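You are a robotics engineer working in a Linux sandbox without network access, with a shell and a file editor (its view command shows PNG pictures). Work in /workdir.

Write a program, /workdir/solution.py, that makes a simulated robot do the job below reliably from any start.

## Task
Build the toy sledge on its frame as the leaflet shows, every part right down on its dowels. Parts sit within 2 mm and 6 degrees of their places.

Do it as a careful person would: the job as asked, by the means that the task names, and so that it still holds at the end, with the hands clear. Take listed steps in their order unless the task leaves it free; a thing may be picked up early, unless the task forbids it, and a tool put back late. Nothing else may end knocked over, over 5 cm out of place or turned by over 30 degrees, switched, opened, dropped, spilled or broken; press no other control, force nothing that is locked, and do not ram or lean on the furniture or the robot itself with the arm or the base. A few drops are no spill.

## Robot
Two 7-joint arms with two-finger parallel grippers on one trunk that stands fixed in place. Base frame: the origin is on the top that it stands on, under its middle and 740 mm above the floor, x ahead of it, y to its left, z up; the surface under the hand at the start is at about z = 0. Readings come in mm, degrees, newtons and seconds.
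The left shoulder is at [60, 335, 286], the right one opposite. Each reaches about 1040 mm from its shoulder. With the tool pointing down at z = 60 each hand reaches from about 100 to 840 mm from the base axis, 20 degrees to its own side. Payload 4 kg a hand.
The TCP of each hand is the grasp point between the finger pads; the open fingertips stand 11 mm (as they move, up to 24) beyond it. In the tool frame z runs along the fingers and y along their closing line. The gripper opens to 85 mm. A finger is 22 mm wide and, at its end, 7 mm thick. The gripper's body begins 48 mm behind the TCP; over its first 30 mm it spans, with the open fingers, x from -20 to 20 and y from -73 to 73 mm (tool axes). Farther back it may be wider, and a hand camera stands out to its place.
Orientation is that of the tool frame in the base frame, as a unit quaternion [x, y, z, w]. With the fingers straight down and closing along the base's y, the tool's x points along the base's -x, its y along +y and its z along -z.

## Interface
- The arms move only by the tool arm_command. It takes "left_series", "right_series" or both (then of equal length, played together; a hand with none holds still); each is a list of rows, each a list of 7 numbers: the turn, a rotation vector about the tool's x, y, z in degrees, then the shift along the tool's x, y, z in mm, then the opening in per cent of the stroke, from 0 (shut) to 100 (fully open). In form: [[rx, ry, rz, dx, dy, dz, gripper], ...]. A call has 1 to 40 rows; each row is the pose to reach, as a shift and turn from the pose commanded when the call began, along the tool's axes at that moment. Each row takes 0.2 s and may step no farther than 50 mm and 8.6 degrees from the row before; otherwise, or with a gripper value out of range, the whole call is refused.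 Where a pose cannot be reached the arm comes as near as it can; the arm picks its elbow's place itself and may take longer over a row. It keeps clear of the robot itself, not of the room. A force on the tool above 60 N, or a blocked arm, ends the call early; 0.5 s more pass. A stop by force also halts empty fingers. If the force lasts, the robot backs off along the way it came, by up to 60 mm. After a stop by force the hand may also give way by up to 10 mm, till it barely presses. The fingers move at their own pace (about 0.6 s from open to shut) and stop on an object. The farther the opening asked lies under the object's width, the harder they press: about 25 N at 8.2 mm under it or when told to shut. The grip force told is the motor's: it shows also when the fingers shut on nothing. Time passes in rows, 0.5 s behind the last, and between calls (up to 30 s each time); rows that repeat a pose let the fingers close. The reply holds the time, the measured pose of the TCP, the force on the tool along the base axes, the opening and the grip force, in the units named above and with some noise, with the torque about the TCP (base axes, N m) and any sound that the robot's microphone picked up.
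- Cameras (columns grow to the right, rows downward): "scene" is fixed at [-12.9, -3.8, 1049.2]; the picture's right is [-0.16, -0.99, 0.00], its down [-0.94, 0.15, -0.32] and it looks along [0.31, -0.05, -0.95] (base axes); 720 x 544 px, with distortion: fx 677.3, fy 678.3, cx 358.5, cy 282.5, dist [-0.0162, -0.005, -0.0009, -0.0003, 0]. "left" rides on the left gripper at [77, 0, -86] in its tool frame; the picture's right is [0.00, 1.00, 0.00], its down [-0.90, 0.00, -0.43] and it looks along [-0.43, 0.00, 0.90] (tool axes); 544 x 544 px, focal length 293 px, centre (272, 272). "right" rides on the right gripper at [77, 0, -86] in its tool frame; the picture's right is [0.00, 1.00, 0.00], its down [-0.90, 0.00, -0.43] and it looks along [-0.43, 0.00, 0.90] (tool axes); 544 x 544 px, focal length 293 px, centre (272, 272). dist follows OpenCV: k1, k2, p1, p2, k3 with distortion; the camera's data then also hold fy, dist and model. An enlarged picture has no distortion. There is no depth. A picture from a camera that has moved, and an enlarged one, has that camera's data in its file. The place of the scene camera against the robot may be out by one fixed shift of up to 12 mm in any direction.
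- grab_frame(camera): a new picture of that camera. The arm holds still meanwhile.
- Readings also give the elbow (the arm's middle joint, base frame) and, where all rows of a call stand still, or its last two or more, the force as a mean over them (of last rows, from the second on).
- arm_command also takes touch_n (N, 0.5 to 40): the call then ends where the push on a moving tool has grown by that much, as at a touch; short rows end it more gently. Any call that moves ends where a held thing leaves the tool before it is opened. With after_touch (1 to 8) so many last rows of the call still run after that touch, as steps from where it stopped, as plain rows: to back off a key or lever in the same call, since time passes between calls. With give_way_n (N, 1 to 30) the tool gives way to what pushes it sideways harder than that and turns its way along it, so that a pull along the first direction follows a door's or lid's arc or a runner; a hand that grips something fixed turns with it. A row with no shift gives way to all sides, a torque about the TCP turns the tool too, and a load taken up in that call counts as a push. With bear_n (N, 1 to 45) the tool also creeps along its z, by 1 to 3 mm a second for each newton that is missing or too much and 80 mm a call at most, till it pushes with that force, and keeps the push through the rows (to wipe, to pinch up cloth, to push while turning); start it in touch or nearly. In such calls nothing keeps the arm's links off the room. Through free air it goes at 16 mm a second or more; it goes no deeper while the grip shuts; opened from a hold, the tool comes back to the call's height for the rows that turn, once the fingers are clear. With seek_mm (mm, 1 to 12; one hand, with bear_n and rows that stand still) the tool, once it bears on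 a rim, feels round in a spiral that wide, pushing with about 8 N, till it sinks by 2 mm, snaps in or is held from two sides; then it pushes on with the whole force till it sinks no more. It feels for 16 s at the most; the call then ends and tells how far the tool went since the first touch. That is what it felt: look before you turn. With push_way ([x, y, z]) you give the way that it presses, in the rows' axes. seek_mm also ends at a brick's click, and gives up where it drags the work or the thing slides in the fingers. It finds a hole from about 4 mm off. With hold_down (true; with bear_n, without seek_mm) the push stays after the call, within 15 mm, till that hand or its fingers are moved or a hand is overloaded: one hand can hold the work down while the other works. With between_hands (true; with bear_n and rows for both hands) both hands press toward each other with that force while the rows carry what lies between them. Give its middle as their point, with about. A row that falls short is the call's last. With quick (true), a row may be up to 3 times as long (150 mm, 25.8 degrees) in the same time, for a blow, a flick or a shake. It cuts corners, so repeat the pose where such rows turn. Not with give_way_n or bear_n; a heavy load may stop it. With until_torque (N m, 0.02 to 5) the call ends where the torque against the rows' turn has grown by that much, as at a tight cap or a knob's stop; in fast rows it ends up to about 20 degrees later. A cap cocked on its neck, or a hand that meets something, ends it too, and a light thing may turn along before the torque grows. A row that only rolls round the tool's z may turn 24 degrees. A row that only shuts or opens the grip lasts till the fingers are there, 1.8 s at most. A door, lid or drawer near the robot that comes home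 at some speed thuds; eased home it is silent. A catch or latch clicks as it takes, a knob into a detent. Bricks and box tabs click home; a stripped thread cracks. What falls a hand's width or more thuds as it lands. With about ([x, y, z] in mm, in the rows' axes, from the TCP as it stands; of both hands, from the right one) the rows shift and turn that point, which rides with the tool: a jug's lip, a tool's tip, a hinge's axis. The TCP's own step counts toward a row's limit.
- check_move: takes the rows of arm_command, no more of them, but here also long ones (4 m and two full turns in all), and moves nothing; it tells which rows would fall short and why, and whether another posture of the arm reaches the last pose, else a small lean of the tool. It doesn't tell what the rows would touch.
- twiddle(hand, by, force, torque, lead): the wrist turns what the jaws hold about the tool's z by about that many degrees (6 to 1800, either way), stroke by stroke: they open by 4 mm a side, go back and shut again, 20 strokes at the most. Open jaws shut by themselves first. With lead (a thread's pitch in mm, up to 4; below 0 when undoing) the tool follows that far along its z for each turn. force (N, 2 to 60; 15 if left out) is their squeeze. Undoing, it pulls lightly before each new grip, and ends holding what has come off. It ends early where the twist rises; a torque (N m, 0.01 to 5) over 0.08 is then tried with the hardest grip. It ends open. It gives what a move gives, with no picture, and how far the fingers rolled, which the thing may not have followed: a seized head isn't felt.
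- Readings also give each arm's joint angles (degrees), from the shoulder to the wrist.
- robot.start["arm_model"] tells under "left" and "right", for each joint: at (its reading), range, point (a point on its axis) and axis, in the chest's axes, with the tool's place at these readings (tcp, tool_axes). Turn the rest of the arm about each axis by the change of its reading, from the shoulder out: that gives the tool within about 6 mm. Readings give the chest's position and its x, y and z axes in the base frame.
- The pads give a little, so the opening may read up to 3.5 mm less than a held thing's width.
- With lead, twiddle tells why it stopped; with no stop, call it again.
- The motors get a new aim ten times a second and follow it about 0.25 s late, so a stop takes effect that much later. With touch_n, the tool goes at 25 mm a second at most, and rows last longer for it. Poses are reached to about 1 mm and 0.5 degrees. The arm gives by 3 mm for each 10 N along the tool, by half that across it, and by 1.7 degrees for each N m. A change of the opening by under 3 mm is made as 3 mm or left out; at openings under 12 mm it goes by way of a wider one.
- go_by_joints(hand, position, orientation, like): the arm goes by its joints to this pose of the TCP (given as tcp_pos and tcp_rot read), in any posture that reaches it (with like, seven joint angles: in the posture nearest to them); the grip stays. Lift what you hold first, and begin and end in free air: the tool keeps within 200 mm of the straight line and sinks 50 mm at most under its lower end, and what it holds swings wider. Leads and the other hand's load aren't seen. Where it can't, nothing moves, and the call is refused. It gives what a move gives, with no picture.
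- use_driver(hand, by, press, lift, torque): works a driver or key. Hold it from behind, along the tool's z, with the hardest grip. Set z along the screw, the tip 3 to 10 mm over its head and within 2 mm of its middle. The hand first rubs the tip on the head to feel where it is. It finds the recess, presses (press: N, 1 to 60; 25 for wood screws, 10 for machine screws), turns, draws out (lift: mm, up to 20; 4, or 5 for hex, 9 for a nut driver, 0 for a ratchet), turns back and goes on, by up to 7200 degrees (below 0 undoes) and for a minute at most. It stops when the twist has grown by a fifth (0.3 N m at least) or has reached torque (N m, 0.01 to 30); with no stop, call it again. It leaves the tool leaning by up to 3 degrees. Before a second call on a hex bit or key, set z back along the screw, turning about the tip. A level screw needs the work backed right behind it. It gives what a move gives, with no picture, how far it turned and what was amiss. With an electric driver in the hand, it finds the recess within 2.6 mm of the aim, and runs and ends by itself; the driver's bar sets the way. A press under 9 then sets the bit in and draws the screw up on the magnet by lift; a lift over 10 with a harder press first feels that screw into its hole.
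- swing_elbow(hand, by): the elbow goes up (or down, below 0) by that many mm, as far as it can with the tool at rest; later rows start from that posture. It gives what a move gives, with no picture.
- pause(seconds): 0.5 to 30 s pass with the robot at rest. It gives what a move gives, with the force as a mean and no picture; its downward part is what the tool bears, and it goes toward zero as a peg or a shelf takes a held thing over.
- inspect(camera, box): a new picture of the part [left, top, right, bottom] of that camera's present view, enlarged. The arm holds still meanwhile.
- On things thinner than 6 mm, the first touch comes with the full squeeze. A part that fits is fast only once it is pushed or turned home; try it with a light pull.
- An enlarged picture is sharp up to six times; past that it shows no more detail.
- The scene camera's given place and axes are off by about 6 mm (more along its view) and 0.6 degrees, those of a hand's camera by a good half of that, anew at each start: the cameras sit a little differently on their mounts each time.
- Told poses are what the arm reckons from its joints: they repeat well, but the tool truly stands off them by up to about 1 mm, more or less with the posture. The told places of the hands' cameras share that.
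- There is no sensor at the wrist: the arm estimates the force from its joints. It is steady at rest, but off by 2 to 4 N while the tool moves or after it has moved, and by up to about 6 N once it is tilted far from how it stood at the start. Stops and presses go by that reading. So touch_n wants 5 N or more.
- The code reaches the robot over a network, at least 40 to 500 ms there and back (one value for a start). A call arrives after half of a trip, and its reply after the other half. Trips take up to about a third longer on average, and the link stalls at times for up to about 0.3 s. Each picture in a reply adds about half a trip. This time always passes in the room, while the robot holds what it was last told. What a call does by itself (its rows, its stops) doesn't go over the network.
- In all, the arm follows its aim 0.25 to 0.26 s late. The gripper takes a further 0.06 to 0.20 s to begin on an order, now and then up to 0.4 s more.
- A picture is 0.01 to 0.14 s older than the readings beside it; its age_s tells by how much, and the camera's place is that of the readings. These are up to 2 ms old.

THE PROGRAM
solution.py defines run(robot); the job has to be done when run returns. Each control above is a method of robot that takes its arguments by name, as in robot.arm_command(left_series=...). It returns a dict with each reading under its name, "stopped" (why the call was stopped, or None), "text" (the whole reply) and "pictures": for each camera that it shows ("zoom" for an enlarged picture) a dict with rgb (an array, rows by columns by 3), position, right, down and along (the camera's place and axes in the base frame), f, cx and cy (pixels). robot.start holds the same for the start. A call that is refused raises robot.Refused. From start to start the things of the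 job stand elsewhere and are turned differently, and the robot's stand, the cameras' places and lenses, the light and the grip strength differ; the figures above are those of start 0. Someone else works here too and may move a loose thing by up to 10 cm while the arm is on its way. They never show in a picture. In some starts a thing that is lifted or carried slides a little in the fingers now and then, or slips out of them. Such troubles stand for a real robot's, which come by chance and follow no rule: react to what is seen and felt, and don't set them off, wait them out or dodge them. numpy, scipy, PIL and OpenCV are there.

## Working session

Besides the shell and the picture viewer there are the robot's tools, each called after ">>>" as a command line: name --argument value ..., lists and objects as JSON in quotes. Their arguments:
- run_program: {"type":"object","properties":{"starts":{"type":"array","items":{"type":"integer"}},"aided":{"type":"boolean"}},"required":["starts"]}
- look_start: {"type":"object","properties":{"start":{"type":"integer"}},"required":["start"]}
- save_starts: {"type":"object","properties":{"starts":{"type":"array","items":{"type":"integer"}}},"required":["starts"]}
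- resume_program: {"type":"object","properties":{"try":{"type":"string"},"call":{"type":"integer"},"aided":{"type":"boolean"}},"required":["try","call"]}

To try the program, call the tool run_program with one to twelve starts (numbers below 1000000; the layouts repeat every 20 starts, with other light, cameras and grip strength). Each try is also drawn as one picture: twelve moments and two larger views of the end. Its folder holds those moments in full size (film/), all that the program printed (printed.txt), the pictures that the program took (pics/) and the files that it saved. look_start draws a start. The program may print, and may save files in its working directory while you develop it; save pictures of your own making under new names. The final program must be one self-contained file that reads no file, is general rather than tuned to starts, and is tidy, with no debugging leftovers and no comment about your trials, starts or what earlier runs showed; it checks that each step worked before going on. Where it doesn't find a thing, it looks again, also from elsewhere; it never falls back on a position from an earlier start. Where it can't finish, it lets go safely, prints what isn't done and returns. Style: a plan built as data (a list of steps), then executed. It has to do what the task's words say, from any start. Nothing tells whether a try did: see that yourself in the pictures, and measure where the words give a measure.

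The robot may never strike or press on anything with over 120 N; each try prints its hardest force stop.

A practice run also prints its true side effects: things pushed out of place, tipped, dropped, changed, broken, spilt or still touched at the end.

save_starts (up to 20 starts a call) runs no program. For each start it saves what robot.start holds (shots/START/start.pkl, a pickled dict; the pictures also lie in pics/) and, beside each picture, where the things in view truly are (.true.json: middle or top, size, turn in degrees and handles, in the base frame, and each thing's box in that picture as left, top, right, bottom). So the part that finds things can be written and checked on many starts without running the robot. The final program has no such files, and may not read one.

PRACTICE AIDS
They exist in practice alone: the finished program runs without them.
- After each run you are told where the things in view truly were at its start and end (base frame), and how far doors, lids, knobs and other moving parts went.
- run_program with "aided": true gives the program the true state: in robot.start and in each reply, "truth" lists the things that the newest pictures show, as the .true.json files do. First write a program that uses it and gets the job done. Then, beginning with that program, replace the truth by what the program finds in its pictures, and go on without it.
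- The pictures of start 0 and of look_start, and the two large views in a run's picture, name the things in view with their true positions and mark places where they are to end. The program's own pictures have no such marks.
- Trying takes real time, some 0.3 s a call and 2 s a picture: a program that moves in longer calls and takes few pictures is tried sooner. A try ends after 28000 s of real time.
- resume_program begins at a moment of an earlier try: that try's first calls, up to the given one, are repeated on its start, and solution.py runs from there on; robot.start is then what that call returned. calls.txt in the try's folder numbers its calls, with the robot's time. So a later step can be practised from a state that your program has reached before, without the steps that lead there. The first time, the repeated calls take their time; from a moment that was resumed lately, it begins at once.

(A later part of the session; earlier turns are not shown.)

```bash
cd /workdir; cat src/a_base.py src/b_shapes.py src/c_kit.py
```

```text
"""Builds the toy sledge on its frame, part by part, in the order of the leaflet.

Every part is found in the hand cameras' pictures, measured by fitting its known shape to the
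edges seen, taken, measured again in the fingers, set on its dowels, pressed home and checked.
Lengths are in mm and angles in degrees; a pose is a 4 x 4 matrix in the base frame.
"""
import contextlib
import functools
import itertools
from collections import Counter, namedtuple
from dataclasses import dataclass, field, replace

import cv2
import numpy as np
from scipy import ndimage
from scipy.linalg import block_diag
from scipy.optimize import least_squares
from scipy.spatial import ConvexHull, cKDTree
from scipy.spatial.transform import Rotation

# ----------------------------------------------------------------------------------------------
# Poses
# ----------------------------------------------------------------------------------------------

X, Y, Z = np.eye(3)


def unit(v):
    v = np.asarray(v, float)
    return v / np.maximum(np.linalg.norm(v, axis=-1, keepdims=True), 1e-12)


def turn(axis, degrees):
    """The rotation matrix for so many degrees about an axis."""
    return Rotation.from_rotvec(unit(axis) * np.radians(degrees)).as_matrix()


def pose_of(position=(0, 0, 0), rotation=np.eye(3)):
    pose = np.eye(4)
    pose[:3, :3] = rotation
    pose[:3, 3] = position
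    return pose


def inverse(pose):
    return pose_of(-pose[:3, :3].T @ pose[:3, 3], pose[:3, :3].T)


def carry(pose, points):
    """The points, given in a pose's own axes, in the axes that the pose is given in."""
    return np.asarray(points, float) @ pose[:3, :3].T + pose[:3, 3]


def shifted(pose, shift):
    return pose_of(pose[:3, 3] + shift, pose[:3, :3])


def nudged(pose, step):
    """The pose turned about its origin by step[:3] (radians) and shifted by step[3:]."""
    return pose_of(pose[:3, 3] + step[3:], Rotation.from_rotvec(step[:3]).as_matrix() @ pose[:3, :3])


def step_between(start, end):
    """The step that nudges start to end."""
    spin = Rotation.from_matrix(end[:3, :3] @ start[:3, :3].T).as_rotvec()
    return np.r_[spin, end[:3, 3] - start[:3, 3]]


def gap_between(start, end):
    """How far two poses are apart: (mm, degrees)."""
    step = step_between(start, end)
    return np.linalg.norm(step[3:]), np.degrees(np.linalg.norm(step[:3]))


def angle_between(a, b):
    return np.degrees(np.arccos(np.clip(unit(a) @ unit(b), -1, 1)))


def swing(a, b):
    """The smallest rotation that takes direction a to direction b."""
    axis = np.cross(a, b)
    if np.linalg.norm(axis) < 1e-9:
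        axis = np.cross(a, X if abs(unit(a)[0]) < 0.9 else Y)
    return turn(axis, angle_between(a, b))


def heading(direction):
    return np.degrees(np.arctan2(direction[1], direction[0]))


def pointing_down(yaw, pitch=0.0):
    """Tool axes with the fingers down. At yaw 0 the camera is on the robot's side; a positive
    pitch brings the camera on top, so that at 25 degrees it looks straight down."""
    return turn(Z, yaw) @ np.diag([-1.0, 1.0, -1.0]) @ turn(Y, pitch)


# ----------------------------------------------------------------------------------------------
# Shapes: unions of convex solids, with the edges that a camera can see of them
# ----------------------------------------------------------------------------------------------

class Solid:
    """The convex hull of some points."""

    def __init__(self, points):
        self.points = np.asarray(points, float)
        hull = ConvexHull(self.points)
        self.planes = np.unique(np.round(hull.equations, 6), axis=0)
        normals = hull.equations[:, :3]
        face, corner = np.nonzero((hull.neighbors > np.arange(len(normals))[:, None])
                                  & ((normals[:, None] * normals[hull.neighbors]).sum(axis=2) < 0.99999))
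        ends = [self.points[hull.simplices[face, (corner + k) % 3]] for k in (1, 2)]
        self.edges = np.stack(ends + [normals[face], normals[hull.neighbors[face, corner]]], axis=1)  # ends and faces' normals
        self.centre = (self.points.min(0) + self.points.max(0)) / 2
        self.radius = np.linalg.norm(self.points - self.centre, axis=1).max()

    def distance(self, points):
        """A lower bound of the points' distances from the solid; below zero inside it."""
        return (points @ self.planes[:, :3].T + self.planes[:, 3]).max(axis=1)

    def hides(self, eye, points):
        """Which of the points the solid hides from the eye."""
        rays, toward = points - eye, self.centre - eye
        lengths = np.sqrt(np.einsum("nk,nk->n", rays, rays))
        hidden = np.zeros(len(points), bool)
        near = toward @ toward - (rays @ toward / lengths) ** 2 < self.radius ** 2
        if near.any():
            outside = self.planes[:, :3] @ eye + self.planes[:, 3] + 0.06
            rates = rays[near] / lengths[near, None] @ self.planes[:, :3].T
            rates[np.abs(rates) < 1e-9] = 1e-9
            crossing = -outside / rates
            enters = np.where(rates < 0, crossing, 0).max(axis=1)
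            leaves = np.where(rates > 0, crossing, np.inf).min(axis=1)
            hidden[near] = enters < np.minimum(leaves, lengths[near] - 0.2)
        return hidden


def box(xs, ys, zs):
    return Solid(list(itertools.product(xs, ys, zs)))


def ring(radius, z, centre=(0, 0), sides=32):
    angles = np.arange(sides) * 2 * np.pi / sides
    return np.c_[centre[0] + radius * np.cos(angles), centre[1] + radius * np.sin(angles), np.full(sides, z)]


def turned(profile, centre=(0, 0), sides=32):
    """A solid of revolution about z from its (radius, height) profile."""
    return Solid(np.vstack([ring(radius, z, centre, sides) for radius, z in profile]))


class Shape:
    """A rigid thing: its solids, and its holes as (centre, outward normal along z, radius)."""

    def __init__(self, solids, holes=(), spacing=2.0):
        self.solids, self.hole_centres = solids, [centre for centre, _, _ in holes]
        rims = [(ring(radius, centre[2], centre, 24), np.tile(normal, (24, 1))) for centre, normal, radius in holes]
        edges = np.vstack([solid.edges for solid in solids]
                          + [np.stack([rim, np.roll(rim, 1, axis=0), normal, normal], axis=1) for rim, normal in rims])
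        spans = edges[:, 1] - edges[:, 0]
        lengths = np.linalg.norm(spans, axis=1)
        counts = np.ceil(lengths / spacing).astype(int)
        which = np.repeat(np.arange(len(edges)), counts)
        shares = (np.arange(len(which)) - (np.cumsum(counts) - counts)[which] + 0.5) / counts[which]
        self.points, self.tangents = edges[which, 0] + shares[:, None] * spans[which], unit(spans[which])
        self.normals, self.other_normals = edges[which, 2], edges[which, 3]
        self.lengths, self.on_hole = lengths[which] / counts[which], which >= len(edges) - 24 * len(holes)
        self.sharp = (self.normals * self.other_normals).sum(axis=1) < 0.8
        self.corners = np.vstack([solid.points for solid in solids])
        self.centre = (self.corners.min(0) + self.corners.max(0)) / 2
        self.radius = np.linalg.norm(self.corners - self.centre, axis=1).max()
        self.cloud = self.points[np.unique(np.round(self.points / 4), axis=0, return_index=True)[1]]

    def samples(self, count):
        """So many points spread over the shape."""
        return self.cloud[np.linspace(0, len(self.cloud) - 1, count).astype(int)]

    def depth(self, points):
        """How deep the points are inside the shape; below zero outside it."""
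        return -np.min([solid.distance(points) for solid in self.solids], axis=0)

    def filling(self):
        """Points scattered through the inside of the shape, from its middle."""
        points = np.random.default_rng(0).uniform(self.corners.min(0), self.corners.max(0), (600, 3))
        return points[self.depth(points) > 0.7][:64] - self.centre

    def at(self, pose):
        """The solids, as blockers of a view."""
        return [(solid, pose) for solid in self.solids]

    def seen_from(self, eye):
        """Indices of the edge points seen from the eye, and whether each is on an outline."""
        rays = eye - self.points
        front = (rays * self.normals).sum(axis=1) > 0
        other_front = (rays * self.other_normals).sum(axis=1) > 0
        outline = (front != other_front) | (self.on_hole & front)
        index = np.flatnonzero(outline | (self.sharp & front & other_front))
        for solid in self.solids:
            index = index[~solid.hides(eye, self.points[index])]
        return index, outline[index]


def joined(pairs):
    """One shape out of (shape, pose) pairs."""
    return Shape([Solid(carry(pose, solid.points)) for shape, pose in pairs for solid in shape.solids])

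# ----------------------------------------------------------------------------------------------
# The kit
# ----------------------------------------------------------------------------------------------
# The frame's origin lies midway between its dowels, level with the tops of its two beams, and
# its x points to the curled front.

DOWEL_X, DOWEL_Y = 56.0, 36.0
BAR = 9.0  # thickness of the slats, the rails and the back rest's foot
POST_BODY, POST_LENGTH = 42.0, 60.0
KNOB_RADIUS, KNOB_FLAT = 11.0, 8.5
HOLE_RADIUS = 3.25
BOARD_TOP, BEAM_TOP = 9.0, 57.0


def dowel(foot, top, centre=(0, 0)):
    return turned([(3, foot), (3, top - 1.8), (1.8, top)], centre, 24)


def bar(length, width, hole_x, extra=()):
    """A flat bar with cut corners and two holes, about its middle."""
    outline = [(length / 2, width / 2 - 3), (length / 2 - 3, width / 2)]
    signs = list(itertools.product((-1, 1), repeat=3))
    body = Solid([np.array([x, y, BAR / 2]) * sign for x, y in outline for sign in signs])
    holes = [((x, 0, side * BAR / 2), side * Z, HOLE_RADIUS) for x in (-hole_x, hole_x) for side in (-1, 1)]
    return Shape([body, *extra], holes)


def back_rest():
    arch = [(26 * np.cos(angle), 18.4 + 18 * np.sin(angle)) for angle in np.linspace(0, np.pi, 13)]
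    plate = Solid([(x, y, z) for x, z in arch + [(26, BAR / 2), (-26, BAR / 2)] for y in (-3, 3)])
    return bar(92, 15, DOWEL_Y, [plate])


def post():
    profile = [(7.5, 0), (7.5, 13), (5.1, 16), (7.2, 22), (7.2, 31), (5.2, 36), (7, 38), (7, POST_BODY)]
    solids = [turned(profile[0:3]), turned(profile[2:6]), turned(profile[5:]), dowel(POST_BODY, POST_LENGTH)]
    return Shape(solids, [((0, 0, 0), -Z, HOLE_RADIUS)])


def knob():
    latitudes = np.linspace(-np.arcsin(KNOB_FLAT / KNOB_RADIUS), 1.5, 13)
    profile = [(KNOB_RADIUS * np.cos(angle), KNOB_RADIUS * np.sin(angle)) for angle in latitudes]
    return Shape([turned(profile)], [((0, 0, -KNOB_FLAT), -Z, HOLE_RADIUS)])


def runners():
    """The two runners with their legs and curls, as flat pieces."""
    outer = [(80, -48), (102, -42), (120, -28), (129, -8), (126, 10), (114, 21), (95, 21)]
    inner = [(79, -39), (98, -34), (113, -22), (120, -7), (118, 6), (110, 12), (95, 12)]
    pieces = [outer[i:i + 2] + inner[i:i + 2] for i in range(len(outer) - 1)]
    pieces += [[(-104, -48), (80, -48), (79, -39), (-104, -39)],
               [(-72, -39), (-42, -39), (-48, -12), (-66, -12)], [(41, -39), (70, -39), (66, -12), (46, -12)]]
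    return Shape([Solid([(x, side * y, z) for x, z in piece for y in (33, 39)]) for piece in pieces for side in (-1, 1)])


FRAME = Shape([box((x - 9.9, x + 9.9), (-47.9, 47.9), (-11.6, 0)) for x in (-DOWEL_X, DOWEL_X)]
              + [dowel(0, top, (x, y)) for x in (-DOWEL_X, DOWEL_X) for y, top in ((-DOWEL_Y, 20), (0, 9), (DOWEL_Y, 20))])
RUNNERS = runners()
BEAM = Shape([box((-9.9, 9.9), (-47.9, 47.9), (-11.6, 0))])

# The board's origin is the middle of its top, and its axes are those of the frame in its jig.
FRAME_ON_BOARD = pose_of((-11, 50, BEAM_TOP - BOARD_TOP))
BOARD = Shape([box((-400, 400), (-165, 165), (-BOARD_TOP, 0))], spacing=6)
JIG = Shape([box(xs, (50 - y, 50 + y), (0, 13)) for xs, y in (((-126, -116), 46), ((-82, -52), 33), ((20, 50), 33), ((92, 106), 46))]
            + [dowel(0, 8, (x, -90)) for x in (190, 240, 290, 340)])

# The leaflet's origin is the middle of its lower edge, and it leans back along its x.
LEAFLET = Shape([Solid([(x, y, z) for x, z in ((0, 0), (140, 265), (193, 0)) for y in (-210, 210)])], spacing=6)


@dataclass(eq=False)
class Hold:
    """A way for the fingers to hold a part, in the part's axes."""
    width: float
    depths: tuple  # how far the fingertips may reach past the point held, the best first
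    axis: np.ndarray = None  # the closing line; if None, any line square to the part's z
    points: tuple = ((0, 0, 0),)
    pitch: float = 0.0  # of the hand, at best
    rolls: bool = False  # whether the part readily turns into line with the pads when it lies


@dataclass(eq=False)
class Kind:
    """A kind of part. As built, its z points up and its holes open downward."""
    name: str
    shape: Shape
    colour: str
    holds: list  # it is built in by the first; by the others it can only be turned and set down
    likenesses: list  # the turns that leave it the same; none for a round part
    other_lies: list = field(default_factory=list)  # the turns from upright in which it can also lie
    rightings: tuple = (1, 0.45)  # the shares of the way to upright at which it may be set down
    least: float = 0.22  # the score from which a find is worth a closer look
    sure: float = 0.38  # the score from which it needs none
    leans: tuple = (9, 4, 2.5)  # by how much it may be turned about its own axes from the lie found
    twists: tuple = tuple(turn(X, roll) for roll in (0, 45, 90, 135))  # turns that hardly change its coarse look
    ball: bool = False  # whether its outline hardly tells how it is turned

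    @property
    def round(self):
        return not self.likenesses

    def nearest_likeness(self, pose, other):
        """The pose that leaves the part looking the same and is turned most like the other."""
        if self.round:
            return pose_of(pose[:3, 3], swing(other[:3, 2], pose[:3, 2]) @ other[:3, :3])
        return min((pose @ pose_of(rotation=likeness) for likeness in self.likenesses), key=lambda same: gap_between(same, other)[1])


def bar_holds(width):
    along = [(x, 0, 0) for x in (0, 14, -14, 28, -28)]
    return [Hold(width, (2.5, 0, -1.2), Y, along), Hold(BAR, (-3,), Z, along)]


HALF_TURNS = [np.eye(3), turn(Z, 180), turn(X, 180), turn(Y, 180)]
SLAT_SHAPE = bar(170, 20, DOWEL_X)
WHITE_SLAT = Kind("white slat", SLAT_SHAPE, "white", bar_holds(20), HALF_TURNS, [turn(X, 90)])
RED_SLAT = Kind("red slat", SLAT_SHAPE, "red", bar_holds(20), HALF_TURNS, [turn(X, 90)])
RAIL = Kind("side rail", bar(140, 15, DOWEL_X), "green", bar_holds(15), HALF_TURNS, [turn(X, 90)], least=0.2, sure=0.35)
BACK_REST = Kind("back rest", back_rest(), "red", [Hold(15, (2.5, 0, -1.2), Y, ((0, 0, 0), (12, 0, 0), (-12, 0, 0))),
                                                   Hold(52, (5, 3.5), X, ((0, 0, 13),))], HALF_TURNS[:2], [turn(X, 98)], (1, 0))
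POST = Kind("post", post(), "turned wood", [Hold(14.4, (9, 5.5, 3.5), None, ((0, 0, 27),), 15, True),
                                            Hold(POST_LENGTH, (5.5, 3.5), Z, ((0, 0, 30),))], [], [turn(Y, 90.7)], (1, 0), 0.1, 0.24, (4, 4, 0.1),
            (np.eye(3), turn(X, 180)))
KNOB = Kind("knob", knob(), "gold", [Hold(2 * KNOB_RADIUS, (5.5, 3.5), pitch=15)], [], [], (1, 0.85, 0.7, 0.55, 0.4), leans=(0.1, 0.1, 0.1), twists=(np.eye(3),), ball=True)
```

```bash
cd /workdir; cat src/d_fit.py src/e_find.py
```

```text
# ----------------------------------------------------------------------------------------------
# Pictures, and fitting a shape to the edges in them
# ----------------------------------------------------------------------------------------------

class View:
    """A picture, its camera's pose, and the (solid, pose) pairs of the hand in front of it."""

    def __init__(self, picture, camera, hand=()):
        self.rgb = np.asarray(picture["rgb"])
        self.focal, self.middle = picture["f"], np.array([picture["cx"], picture["cy"]]) - 0.5
        self.camera, self.hand = camera, list(hand)
        self.size = np.array(self.rgb.shape[1::-1])
        self._gradients = {}

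    @property
    def eye(self):
        return self.camera[:3, 3]

    def project(self, points):
        """Pixels and depths of the points."""
        local = (points - self.eye) @ self.camera[:3, :3]
        depth = np.maximum(local[..., 2], 1e-3)
        return local[..., :2] / depth[..., None] * self.focal + self.middle, depth

    def inside(self, pixels, margin=3):
        return ((pixels >= margin) & (pixels <= self.size - 1 - margin)).all(axis=-1)

    def on_level(self, pixels, height):
        """Where the pixels' rays meet a level plane."""
        pixels = np.asarray(pixels, float)
        rays = np.concatenate([(pixels - self.middle) / self.focal, np.ones_like(pixels[..., :1])], axis=-1)
        rays = rays @ self.camera[:3, :3].T
        return self.eye + rays * (height - self.eye[2]) / np.minimum(rays[..., 2:], -1e-3)

    def shows(self, points, blockers=()):
        """Which points are in the picture and hidden by neither the hand nor the blockers."""
        seen = self.inside(self.project(points)[0])
        if seen.any():
            blockers = self.hand + list(blockers)
            rays = unit(points[seen] - self.eye)
            middle = unit(rays.mean(axis=0))
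            centres = np.array([pose[:3, :3] @ solid.centre + pose[:3, 3] for solid, pose in blockers]).reshape(-1, 3) - self.eye
            sizes = np.arcsin(np.minimum(1, [solid.radius for solid, _ in blockers] / np.linalg.norm(centres, axis=1)))
            apart, spread = (np.arccos(np.minimum(1, directions @ middle)) for directions in (unit(centres), rays))
            for solid, pose in itertools.compress(blockers, apart < sizes + spread.max()):
                back = inverse(pose)
                seen[seen] = ~solid.hides(carry(back, self.eye), carry(back, points[seen]))
        return seen

    def edges_of(self, shape, pose, blockers):
        """Indices of the shape's edge points that the view shows, and whether each is on an outline."""
        index, outline = shape.seen_from(carry(inverse(pose), self.eye))
        seen = self.shows(carry(pose, shape.points[index]), blockers)
        return index[seen], outline[seen]

    def free_of(self, blockers):
        """A mask of the pixels that show neither the hand nor the blockers."""
        mask = np.ones(self.rgb.shape[:2], np.float32)
        for solid, pose in self.hand + list(blockers):
            pixels, depth = self.project(carry(pose, solid.points))
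            if depth.max() > 20:
                cv2.fillConvexPoly(mask, cv2.convexHull(np.int32(pixels.clip(-2e4, 2e4).round())), 0)
        return cv2.erode(mask, np.ones((3, 3)))

    def values(self, image, points):
        """The image's values where it shows the points, and zero for those outside it."""
        pixels = self.project(points)[0]
        columns, rows = np.clip(pixels.round(), 0, self.size - 1).astype(int).T
        return image[rows, columns] * self.inside(pixels, 8)

    def gradients(self, blur):
        """Per colour, the brightness gradients along columns and rows, and their noise level."""
        if blur not in self._gradients:
            smooth = cv2.GaussianBlur(self.rgb.astype(np.float32), (0, 0), blur)
            pair = [cv2.Scharr(smooth, cv2.CV_32F, *order) / 32 for order in ((1, 0), (0, 1))]
            noise = np.percentile(np.linalg.norm(pair[0][::3, ::3], axis=2), 45)
            self._gradients[blur] = pair[0], pair[1], max(float(noise), 0.15)
        return self._gradients[blur]

    def blurred(self, image, mm):
        return cv2.GaussianBlur(image, (0, 0), max(0.7, mm * self.ground_scale))

    def ground_scale(self):
        """Pixels a mm on the table in the middle of the picture."""
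        return self.focal / np.clip(self.project(self.on_level(self.size / 2, 0))[1], 100, 600)

    def shades(self):
        return np.log(self.blurred(self.rgb.astype(np.float32), 0.7) + 6)

    def structure(self):
        """Each pixel's squared gradient, and that times the cosine and sine of twice its direction."""
        gx, gy = (cv2.Scharr(self.shades, cv2.CV_32F, *order, scale=self.ground_scale / 32) for order in ((1, 0), (0, 1)))
        return np.dstack([value.mean(axis=2) for value in (gx ** 2 + gy ** 2, gx ** 2 - gy ** 2, 2 * gx * gy)])

    def slants(self):
        """The directions of the edges, faded where these are faint."""
        return self.blurred(self.structure[..., 1:] / (self.structure[..., :1] + FAINT ** 2), SLANT_BLUR)

    def colours(self):
        """How surely each pixel has each of the kit's colours. Turned wood differs from the
        table's by edges that run more than one way."""
        red, green, blue = cv2.split(self.shades)
        warm, yellow = red - green, green - blue
        pooled = self.blurred(self.structure, 4.0)
        crossing = np.sqrt(np.abs(pooled[..., 0] - np.linalg.norm(pooled[..., 1:], axis=2)) / 2)
        wood = ramp(warm, 0.0, 0.09) * ramp(yellow, 0.12, 0.2) * ramp(yellow, 0.85, 0.72)
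        return {"red": ramp(warm - yellow, 0.15, 0.45), "green": ramp(np.minimum(yellow, 0.4) - 2 * warm, 0.35, 0.6),
                "white": ramp(blue - np.median(blue[:len(blue) // 2]), 0.2, 0.45), "gold": ramp(yellow, 0.55, 0.8),
                "pale wood": ramp(red - self.blurred(red, 20), 0.05, 0.2) * ramp(warm, -0.02, 0.03),
                "turned wood": wood * ramp(crossing, 0.011, 0.024)}


FAINT = 0.03
SLANT_BLUR = 1.0


def ramp(values, low, high):
    return np.clip((values - low) / (high - low), 0, 1).astype(np.float32)


def sample(image, pixels):
    """The image's values at a two-dimensional array of pixels."""
    return cv2.remap(image, pixels.astype(np.float32), None, cv2.INTER_LINEAR, borderMode=cv2.BORDER_CONSTANT)


class EdgeMatches:
    """A shape's visible edge points in one view, each with the picture's edges across it."""

    def __init__(self, shape, pose, view, edges, reach):
        index, self.outline = edges
        self.view, self.local, self.count = view, shape.points[index], len(index)
        points = carry(pose, self.local)
        self.pixels, depth = view.project(points)
        self.scale = view.focal / np.median(depth)
        along = (view.project(points + 0.1 * shape.tangents[index] @ pose[:3, :3].T)[0] - self.pixels) / 0.1
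        self.extent = np.linalg.norm(along, axis=1) / self.scale * shape.lengths[index]
        self.weights = self.extent * np.where(shape.on_hole[index], 2.0, 1.0)
        along = unit(along)
        self.across = np.c_[-along[:, 1], along[:, 0]]
        outside = view.project(points + 0.1 * (shape.normals + shape.other_normals)[index] @ pose[:3, :3].T)[0]
        self.outward = np.sign(((outside - self.pixels) * self.across).sum(axis=1)) * (self.outline & ~shape.on_hole[index])

        span = int(np.ceil(reach * self.scale)) + 2
        steps = np.arange(-span, span + 1.0)
        by_column, by_row, noise = view.gradients(1.5 if self.scale > 6 else 1.0)
        line = self.pixels[:, None] + steps[:, None] * self.across[:, None]
        sides = [line + side * max(1.0, 0.3 * self.scale) * along[:, None] for side in (-1, 0, 1)]
        gx, gy = (sum(sample(image, side) for side in sides) / 3 for image in (by_column, by_row))
        strength = np.linalg.norm(gx * self.across[:, :1, None] + gy * self.across[:, 1:, None], axis=2)
        skew = np.linalg.norm(gx * along[:, :1, None] + gy * along[:, 1:, None], axis=2)
        before, here, after = strength[:, :-2], strength[:, 1:-1], strength[:, 2:]
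        peak = (here >= before) & (here > after) & (here > 2.5 * noise) & (here > 1.4 * skew[:, 1:-1])
        self.offsets = steps[1:-1] + 0.5 * (before - after) / np.minimum(before - 2 * here + after, -1e-6) * peak
        self.merits = peak * here / (here + 10 * noise)

    def residuals(self, pose, spread):
        """For each point, the distance in mm to its likeliest edge, and a weight."""
        moved = ((self.view.project(carry(pose, self.local))[0] - self.pixels) * self.across).sum(axis=1)
        misses = (self.offsets - moved[:, None]) / self.scale
        spread = max(spread, 0.6 / self.scale)
        likely = self.merits * np.exp(-0.5 * (misses / spread) ** 2)
        best = np.arange(self.count), likely.argmax(axis=1)
        return misses[best], likely[best] * self.weights

    def jacobian(self, pose, pivot):
        """How the points move across their edges, in mm, as the shape is nudged about a pivot."""
        points = carry(pose, self.local)
        axes = self.view.camera[:3, :3]
        local = (points - self.view.eye) @ axes
        slope = (self.across * local[:, :2]).sum(axis=1) / local[:, 2]
        by_shift = np.c_[self.across, -slope] * (self.view.focal / self.scale / local[:, 2:]) @ axes.T
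        return np.c_[np.cross(points - pivot, by_shift), by_shift]

    def agreement(self, pose, steps, blur):
        """For each step that nudges the pose, how much of the edges would then lie on the picture's."""
        profile = ndimage.gaussian_filter1d(self.merits, max(0.7, blur * self.scale), axis=1, mode="constant")
        profile = np.minimum(1, profile * 2.5 * max(0.7, blur * self.scale))
        profile[:, [0, -1]] = 0
        rows = np.arange(0, self.count, 1 + self.count // 400)
        moved = np.float32(steps) @ np.float32(self.jacobian(pose, pose[:3, 3])[rows].T * self.scale)
        columns = np.clip(moved + (profile.shape[1] // 2 + 0.5), 0, profile.shape[1] - 1).astype(int)
        return profile[rows, columns] @ self.weights[rows] * self.count / len(rows)

    def support(self, pose, tolerance):
        """The length of outline that an edge confirms, and the whole length in view."""
        misses, weights = self.residuals(pose, tolerance)
        good = (np.abs(misses) < max(tolerance, 1.0 / self.scale)) & (weights > 0)
        return self.extent[good & self.outline].sum(), self.extent[self.outline].sum()


@dataclass
class Fit:
    pose: np.ndarray
    quality: float = 0.0  # share of the visible outline that lies on edges
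    seen: float = 0.0  # length of the visible outline
    merit: float = 0.0  # the evidence for the pose, less the cost of its distance from the guess


EDGE_SCATTER = 0.35  # mm, of the edge found along one mm of outline
SWELL = 0.15  # mm by which a whole outline may look wider or narrower than it is
TRIAL_STEPS = np.random.default_rng(0).normal(size=(4000, 6)).clip(-2.5, 2.5)


def doubt(degrees, mm, axes=np.eye(3), pivot=(0, 0, 0)):
    """The covariance of a pose that may be off by so many degrees about the axes, turning about
    a pivot (given from the pose's origin), and by so many mm along them."""
    spread = np.zeros((6, 6))
    spread[:3, :3] = axes * np.radians(degrees)
    spread[3:, :3] = np.cross(pivot, spread[:3, :3].T).T
    spread[3:, 3:] = axes * mm
    return spread @ spread.T


def visible_edges(shape, pose, views, blockers):
    """(view, edges) for the views that show something of the shape."""
    pairs = [(view, view.edges_of(shape, pose, blockers)) for view in views]
    return [(view, edges) for view, edges in pairs if len(edges[0])]


def refine(shape, guess, visible, trust, pose, spreads):
    """Draws the pose onto the nearest edges, as far as the trust in the guess lets it."""
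    if not visible:
        return Fit(pose)
    for spread in spreads:
        matches = [EdgeMatches(shape, pose, view, edges, 3 * spread) for view, edges in visible]
        for _ in range(4):
            normal, right = block_diag(trust, SWELL ** -2), np.r_[trust @ step_between(pose, guess), 0]
            for match in matches:
                misses, weights = match.residuals(pose, spread)
                rows = np.c_[match.jacobian(pose, pose[:3, 3]), match.outward]
                weighted = rows.T * weights / max(EDGE_SCATTER, spread) ** 2
                normal += weighted @ rows
                right += weighted @ misses
            pose = nudged(pose, np.linalg.solve(normal, right)[:6])
    good, seen = np.sum([match.support(pose, 0.35) for match in matches], axis=0)
    off = step_between(guess, pose)
    evidence = sum(match.residuals(pose, 0.35)[1].sum() for match in matches)
    return Fit(pose, good / max(seen, 1e-6), seen, evidence - 0.5 * off @ trust @ off)


def measure(shape, guess, views, covariance, blockers=()):
    """Fits the shape's pose to the views, starting from the best of many poses round the guess."""
    steps = TRIAL_STEPS @ np.linalg.cholesky(covariance).T
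    motions = np.cross(steps[:, None, :3], carry(guess, shape.samples(16)) - guess[:3, 3]) + steps[:, None, 3:]
    reach = np.percentile(np.linalg.norm(motions, axis=2), 97)
    visible = visible_edges(shape, guess, views, blockers)
    scores = np.zeros(len(steps))
    for view, edges in visible:
        scores += EdgeMatches(shape, guess, view, edges, reach + 1).agreement(guess, steps, 0.3 + reach / 25)
    starts = [guess]
    for _ in range(4):
        best = scores.argmax()
        starts.append(nudged(guess, steps[best]))
        scores[np.linalg.norm(motions - motions[best], axis=2).mean(axis=1) < 0.8 + reach / 10] = -1
    trust = np.linalg.inv(covariance)
    best = max((refine(shape, guess, visible, trust, start, (1.0, 0.5)) for start in starts), key=lambda fit: fit.merit)
    return refine(shape, guess, visible_edges(shape, best.pose, views, blockers), trust, best.pose, (0.5, 0.25))


def calibration(cameras, sightings):
    """From the told poses of a hand's camera and the frame's poses as seen with them, the true
    camera in the told one's axes, the frame's pose, and the worst disagreement in mm."""
    def misses(unknowns):
        correction, frame = nudged(np.eye(4), unknowns[:6]), nudged(sightings[0], unknowns[6:])
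        return np.array([step_between(frame, camera @ correction @ inverse(camera) @ seen)
                         for camera, seen in zip(cameras, sightings)]), correction, frame

    def weighted(unknowns):
        steps, _, frame = misses(unknowns)
        return np.r_[(steps / np.repeat([0.003, 0.3], 3)).ravel(), unknowns[:6] / np.repeat([0.01, 4], 3),
                     frame[:2, 2] / 0.004, (frame[2, 3] - BEAM_TOP) / 0.8]

    steps, correction, frame = misses(least_squares(weighted, np.zeros(12), x_scale="jac", loss="soft_l1", f_scale=2).x)
    return correction, frame, np.linalg.norm(steps[:, 3:], axis=1).max()


# ----------------------------------------------------------------------------------------------
# Finding a shape in a picture
# ----------------------------------------------------------------------------------------------

def grid(xs, ys, step, z=0.0):
    points = np.stack(np.meshgrid(np.arange(*xs, step), np.arange(*ys, step), [z]), axis=-1)
    return points.reshape(-1, 3).astype(float)


def read_at(view, image, spots, offsets):
    """The image's values at each spot (rows) shifted by each offset (columns)."""
    origins, offsets = (np.float32(points @ view.camera[:3, :3]) for points in (spots - view.eye, offsets))
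    x, y, depth = (origins[:, k, None] + offsets[:, k] for k in range(3))
    scale = view.focal / np.maximum(depth, 1)
    return cv2.remap(image, x * scale + float(view.middle[0]), y * scale + float(view.middle[1]), cv2.INTER_LINEAR)


def outline_match(shape, rotation, spots, view):
    """Up to 1, how well the view's edges run along the shape's outline, on all its sides, if it is
    so turned and has its middle at each of the spots, which lie near each other."""
    middle = spots.mean(axis=0)
    index, outline = shape.seen_from(shape.centre + (view.eye - middle) @ rotation)
    index = index[outline & ~shape.on_hole[index]]
    rim = (shape.points[index] - shape.centre) @ rotation.T
    pixels = view.project(middle + rim)[0]
    along = view.project(middle + rim + 0.1 * shape.tangents[index] @ rotation.T)[0] - pixels
    order = np.argsort(np.arctan2(*np.linalg.svd(pixels - pixels.mean(axis=0), full_matrices=False)[0].T[::-1]))
    lengths = np.cumsum((np.linalg.norm(along, axis=1) * shape.lengths[index])[order])
    chosen = order[np.searchsorted(lengths, (np.arange(48) + 0.5) / 48 * lengths[-1])]
    angles = 2 * np.arctan2(along[chosen, 1], along[chosen, 0])
    wanted = -np.c_[np.cos(angles), np.sin(angles)].reshape(4, 24) / 12
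    quarters = np.einsum("nqk,qk->nq", read_at(view, view.slants, spots, rim[chosen]).reshape(-1, 4, 24), wanted)
    return 0.6 * quarters.mean(axis=1) + 0.4 * quarters.min(axis=1)


def search(shape, colour, rotations, spots, views, blockers=()):
    """The score and the pose of the likeliest place for the shape's middle among the spots.
    The colour picks out a few places, and the outline decides among them."""
    shown, promise, images = [], 0.0, []
    for view in views:
        mask = view.free_of(blockers)
        images.append(view.colours[colour] * mask)
        shown.append(view.values(mask, spots) > 0)
        promise += view.values(view.blurred(images[-1], 2) - view.blurred(images[-1], 14), spots) * shown[-1]
    shown = np.array(shown)
    counts = shown.sum(axis=0) + 0.3
    keep = np.argsort(-promise / counts)[:min(12000, np.count_nonzero(promise / counts > 0.08))]
    spots, shown, counts = spots[keep], shown[:, keep], counts[keep]
    pairs = [(view, image, visible) for view, image, visible in zip(views, images, shown) if visible.any()]
    if not pairs:
        return 0.0, None

    rim = shape.samples(14) - shape.centre
    inner = rim * (1 - np.minimum(0.5, 10 / np.ptp(shape.corners, axis=0)))
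    filled = np.zeros((len(rotations), len(spots)))
    for (view, image, visible), (row, rotation) in itertools.product(pairs, zip(filled, rotations)):
        row[visible] += read_at(view, image, spots[visible], inner @ rotation.T).mean(axis=1)
    filled /= counts
    tiles = np.floor(spots[:, :2] / (40 if len(rotations) == 1 else 100)) @ (1, 1000)
    groups = [(row[tiles == tile].max(), k, tile) for tile in np.unique(tiles) for k, row in enumerate(filled)]

    best = 0.0, None
    for most, k, tile in sorted(groups, reverse=True)[:120]:
        if most < 1.2 * best[0]:
            break
        within = np.flatnonzero((tiles == tile) & (filled[k] > 0.5 * most))
        scores = np.zeros(len(within))
        for view, _, visible in pairs:
            if visible[within].any():
                scores += outline_match(shape, rotations[k], spots[within], view) * visible[within]
        scores *= np.minimum(1, filled[k, within] / 0.65) / counts[within]
        if len(scores) and scores.max() > best[0]:
            best = scores.max(), pose_of(spots[within[scores.argmax()]] - rotations[k] @ shape.centre, rotations[k])
    return best


def yawed(rotation, start, stop, step):
    return [turn(Z, yaw) @ rotation for yaw in np.arange(start, stop, step)]


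def find_frame(views):
    """The frame's pose, from one of its beams and the edges of the rest of it, or None."""
    spots = grid((100, 750), (-500, 500), 3.0, BEAM_TOP + BEAM.centre[2])
    tried = []
    for view in views + views:
        beam = search(BEAM, "pale wood", yawed(np.eye(3), 0, 180, 5), spots, [view], tried)[1]
        if beam is None:
            continue
        fits = [measure(FRAME, beam @ pose_of((side * DOWEL_X, 0, 0)), [view], doubt((1, 1, 2), 5)) for side in (-1, 1)]
        best = max(fits, key=lambda fit: fit.merit)
        if best.quality > 0.7 and best.seen > 400:
            ways = [pose_of((*best.pose[:2, 3], BEAM_TOP), rotation)
                    for rotation in yawed(turn(Z, heading(best.pose[:3, 0])), 0, 360, 180)]
            return max(ways, key=lambda way: sum(measure(shape, pose, [other], doubt(0.7, 4), FRAME.at(way)).merit for other in views
                                                 for shape, pose in ((RUNNERS, way), (BOARD, way @ inverse(FRAME_ON_BOARD)))))
        tried += BEAM.at(beam)
    return None


def find_leaflet(views, board):
    """The leaflet's pose behind the board, from the white along the foot of its page, or None."""
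    row = np.linspace(-206, 206, 30)
    page = [(0.53 * z, y, z) for y in row for z in (3, 14)] + [(0.53 * z, y, z) for y in (-206, 206) for z in range(20, 70, 10)]
    beside = [(x, y, 0) for y in row for x in (-3, -9)] + [(0.53 * z, y, z) for y in (-216, 216) for z in range(0, 70, 8)]
    points, signs = np.array(page + beside), np.repeat([1, -1], [len(page), len(beside)])
    spots = carry(board, grid((-300, 300), (165, 300), 3.0, -BOARD_TOP))
    rotations = yawed(board[:3, :3], 78, 103, 1.5)
    scores = np.zeros((len(rotations), len(spots)))
    for view in views:
        evidence = (2 * view.colours["white"] - 1) * view.free_of([])
        for row, rotation in zip(scores, rotations):
            row += read_at(view, evidence, spots, points @ rotation.T) @ signs
    which, where = np.unravel_index(scores.argmax(), scores.shape)
    return pose_of(spots[where], rotations[which]) if scores.max() > 40 else None


def find_cloths(views, world):
    """Points on the broad red or green things beside the board."""
    spots = grid((-50, 750), (-800, 800), 10.0, 15.0)
    spots = spots[world.past_board(spots) > 5]
    covered = np.zeros(len(spots), bool)
    for view in views:
        coloured = np.maximum(view.colours["red"], view.colours["green"]) * view.free_of(world.blockers()) > 0.4
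        size = int(32 * view.ground_scale)
        broad = cv2.morphologyEx(np.uint8(coloured), cv2.MORPH_OPEN, cv2.getStructuringElement(cv2.MORPH_ELLIPSE, (size, size)))
        covered |= view.values(broad, spots) > 0
    return np.vstack([spots[covered], spots[covered] + 25 * Z])


def resting_height(shape, rotation):
    """How high the shape's middle is over the ground that it rests on."""
    return -((shape.corners - shape.centre) @ rotation[2]).min()


def likeliest(kind, spots, views, blockers):
    """The score and the pose of the likeliest part of a kind that rests on one of the spots."""
    best = 0.0, None
    for lie in [np.eye(3), *kind.other_lies]:
        upright = lie[2, 2] > 0.9
        rotations = [lie] if kind.round and upright else yawed(lie, 0, 180 if upright else 360, 280 / kind.shape.radius)
        found = search(kind.shape, kind.colour, rotations, spots + Z * resting_height(kind.shape, lie), views, blockers)
        best = max(best, found, key=lambda pair: pair[0])
        if best[0] > kind.sure:
            break
    return best


def ball_attitude(shape, pose, views, blockers):
    """The pose of a ball with a flat and a hole, turned as the views show; upright if they show neither."""
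    def evidence(pose, spread):
        matches = [EdgeMatches(shape, pose, view, edges, 3 * spread) for view, edges in visible_edges(shape, pose, views, blockers)]
        return sum(match.residuals(pose, spread)[1].sum() - 0.35 * match.weights.sum() for match in matches)

    upright = pose_of(pose[:3, 3])
    tilts = [turn(Z, yaw) @ turn(Y, tilt) for tilt in range(54, 180, 17) for yaw in np.arange(0, 360, 17 / np.sin(np.radians(tilt)))]
    guesses = sorted((pose_of(pose[:3, 3], tilt) for tilt in tilts), key=lambda guess: -evidence(guess, 0.9))
    fits = [measure(shape, guess, views, doubt((6, 6, 0.1), 0.4, guess[:3, :3]), blockers).pose for guess in guesses[:3]]
    best = max(fits, key=lambda fit: evidence(fit, 0.35))
    return best if evidence(best, 0.35) > evidence(upright, 0.35) + 5 * len(views) else upright


def colour_evidence(view, colour, blockers, lookalikes):
    """An image that is above zero where the colour shows on no known thing of that colour, and below
    zero where it is missing and no known thing could hide it."""
    value = 2 * view.colours[colour] - 1
    return np.where(value > 0, value * cv2.erode(view.free_of(lookalikes), np.ones((3, 3))), value * view.free_of(blockers))


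def tumbled_guesses(kind, spots, views, blockers, lookalikes):
    """Poses, turned any way, that would best account for the part's colour in the views. Each is
    bred from a random crowd of poses with their middles on the likeliest of the spots."""
    images = [colour_evidence(view, kind.colour, blockers, lookalikes) for view in views]
    promise = sum(view.values(view.blurred(image, 2), spots) for view, image in zip(views, images))
    seeds = spots[np.argsort(-promise)[:min(3000, np.count_nonzero(promise > max(0.6, 0.5 * promise.max())))]]
    random = np.random.default_rng(0)
    for _ in range(4 * (len(seeds) > 0)):
        middles, turns = random.choice(seeds, 5000), Rotation.from_quat(random.normal(size=(5000, 4)))
        for spread in np.geomspace(1, 0.08, 9):
            points = middles[:, None] + kind.shape.filling @ turns.as_matrix().transpose(0, 2, 1)
            scores = sum(sample(view.blurred(image, 1 + 2 * spread), view.project(points)[0]).mean(axis=1) for view, image in zip(views, images))
            order = np.argsort(-scores + 9 * (points[..., 2].min(axis=1) < -3))
            rotation, middle, parents = turns[order[0]].as_matrix(), middles[order[0]], np.repeat(order[:60], 20)
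            middles = middles[parents] + random.normal(size=(1200, 3)) * spread * kind.shape.radius / 6
            turns = Rotation.from_rotvec(random.normal(size=(1200, 3)) * spread * 0.3) * turns[parents]
        yield pose_of(middle - rotation @ kind.shape.centre, rotation)
        seeds = seeds[np.argsort(kind.shape.depth((seeds - middle) @ rotation + kind.shape.centre))[:1 + 2 * len(seeds) // 3]]


def find_tumbled(kind, spots, views, blockers, lookalikes):
    """The best fit of a part that may lie in any way, on or against other things."""
    shape, best = kind.shape, Fit(None)
    for guess in tumbled_guesses(kind, spots, views, blockers, lookalikes):
        for twist in kind.twists:
            rotation = guess[:3, :3] @ twist
            start = pose_of(carry(guess, shape.centre) - rotation @ shape.centre, rotation)
            fit = measure(shape, start, views, doubt(np.minimum(kind.leans, 8) * 1.5, 2.5, rotation, rotation @ shape.centre), blockers)
            best = max(best, fit, key=lambda fit: fit.merit * fit.quality)
    return best
```

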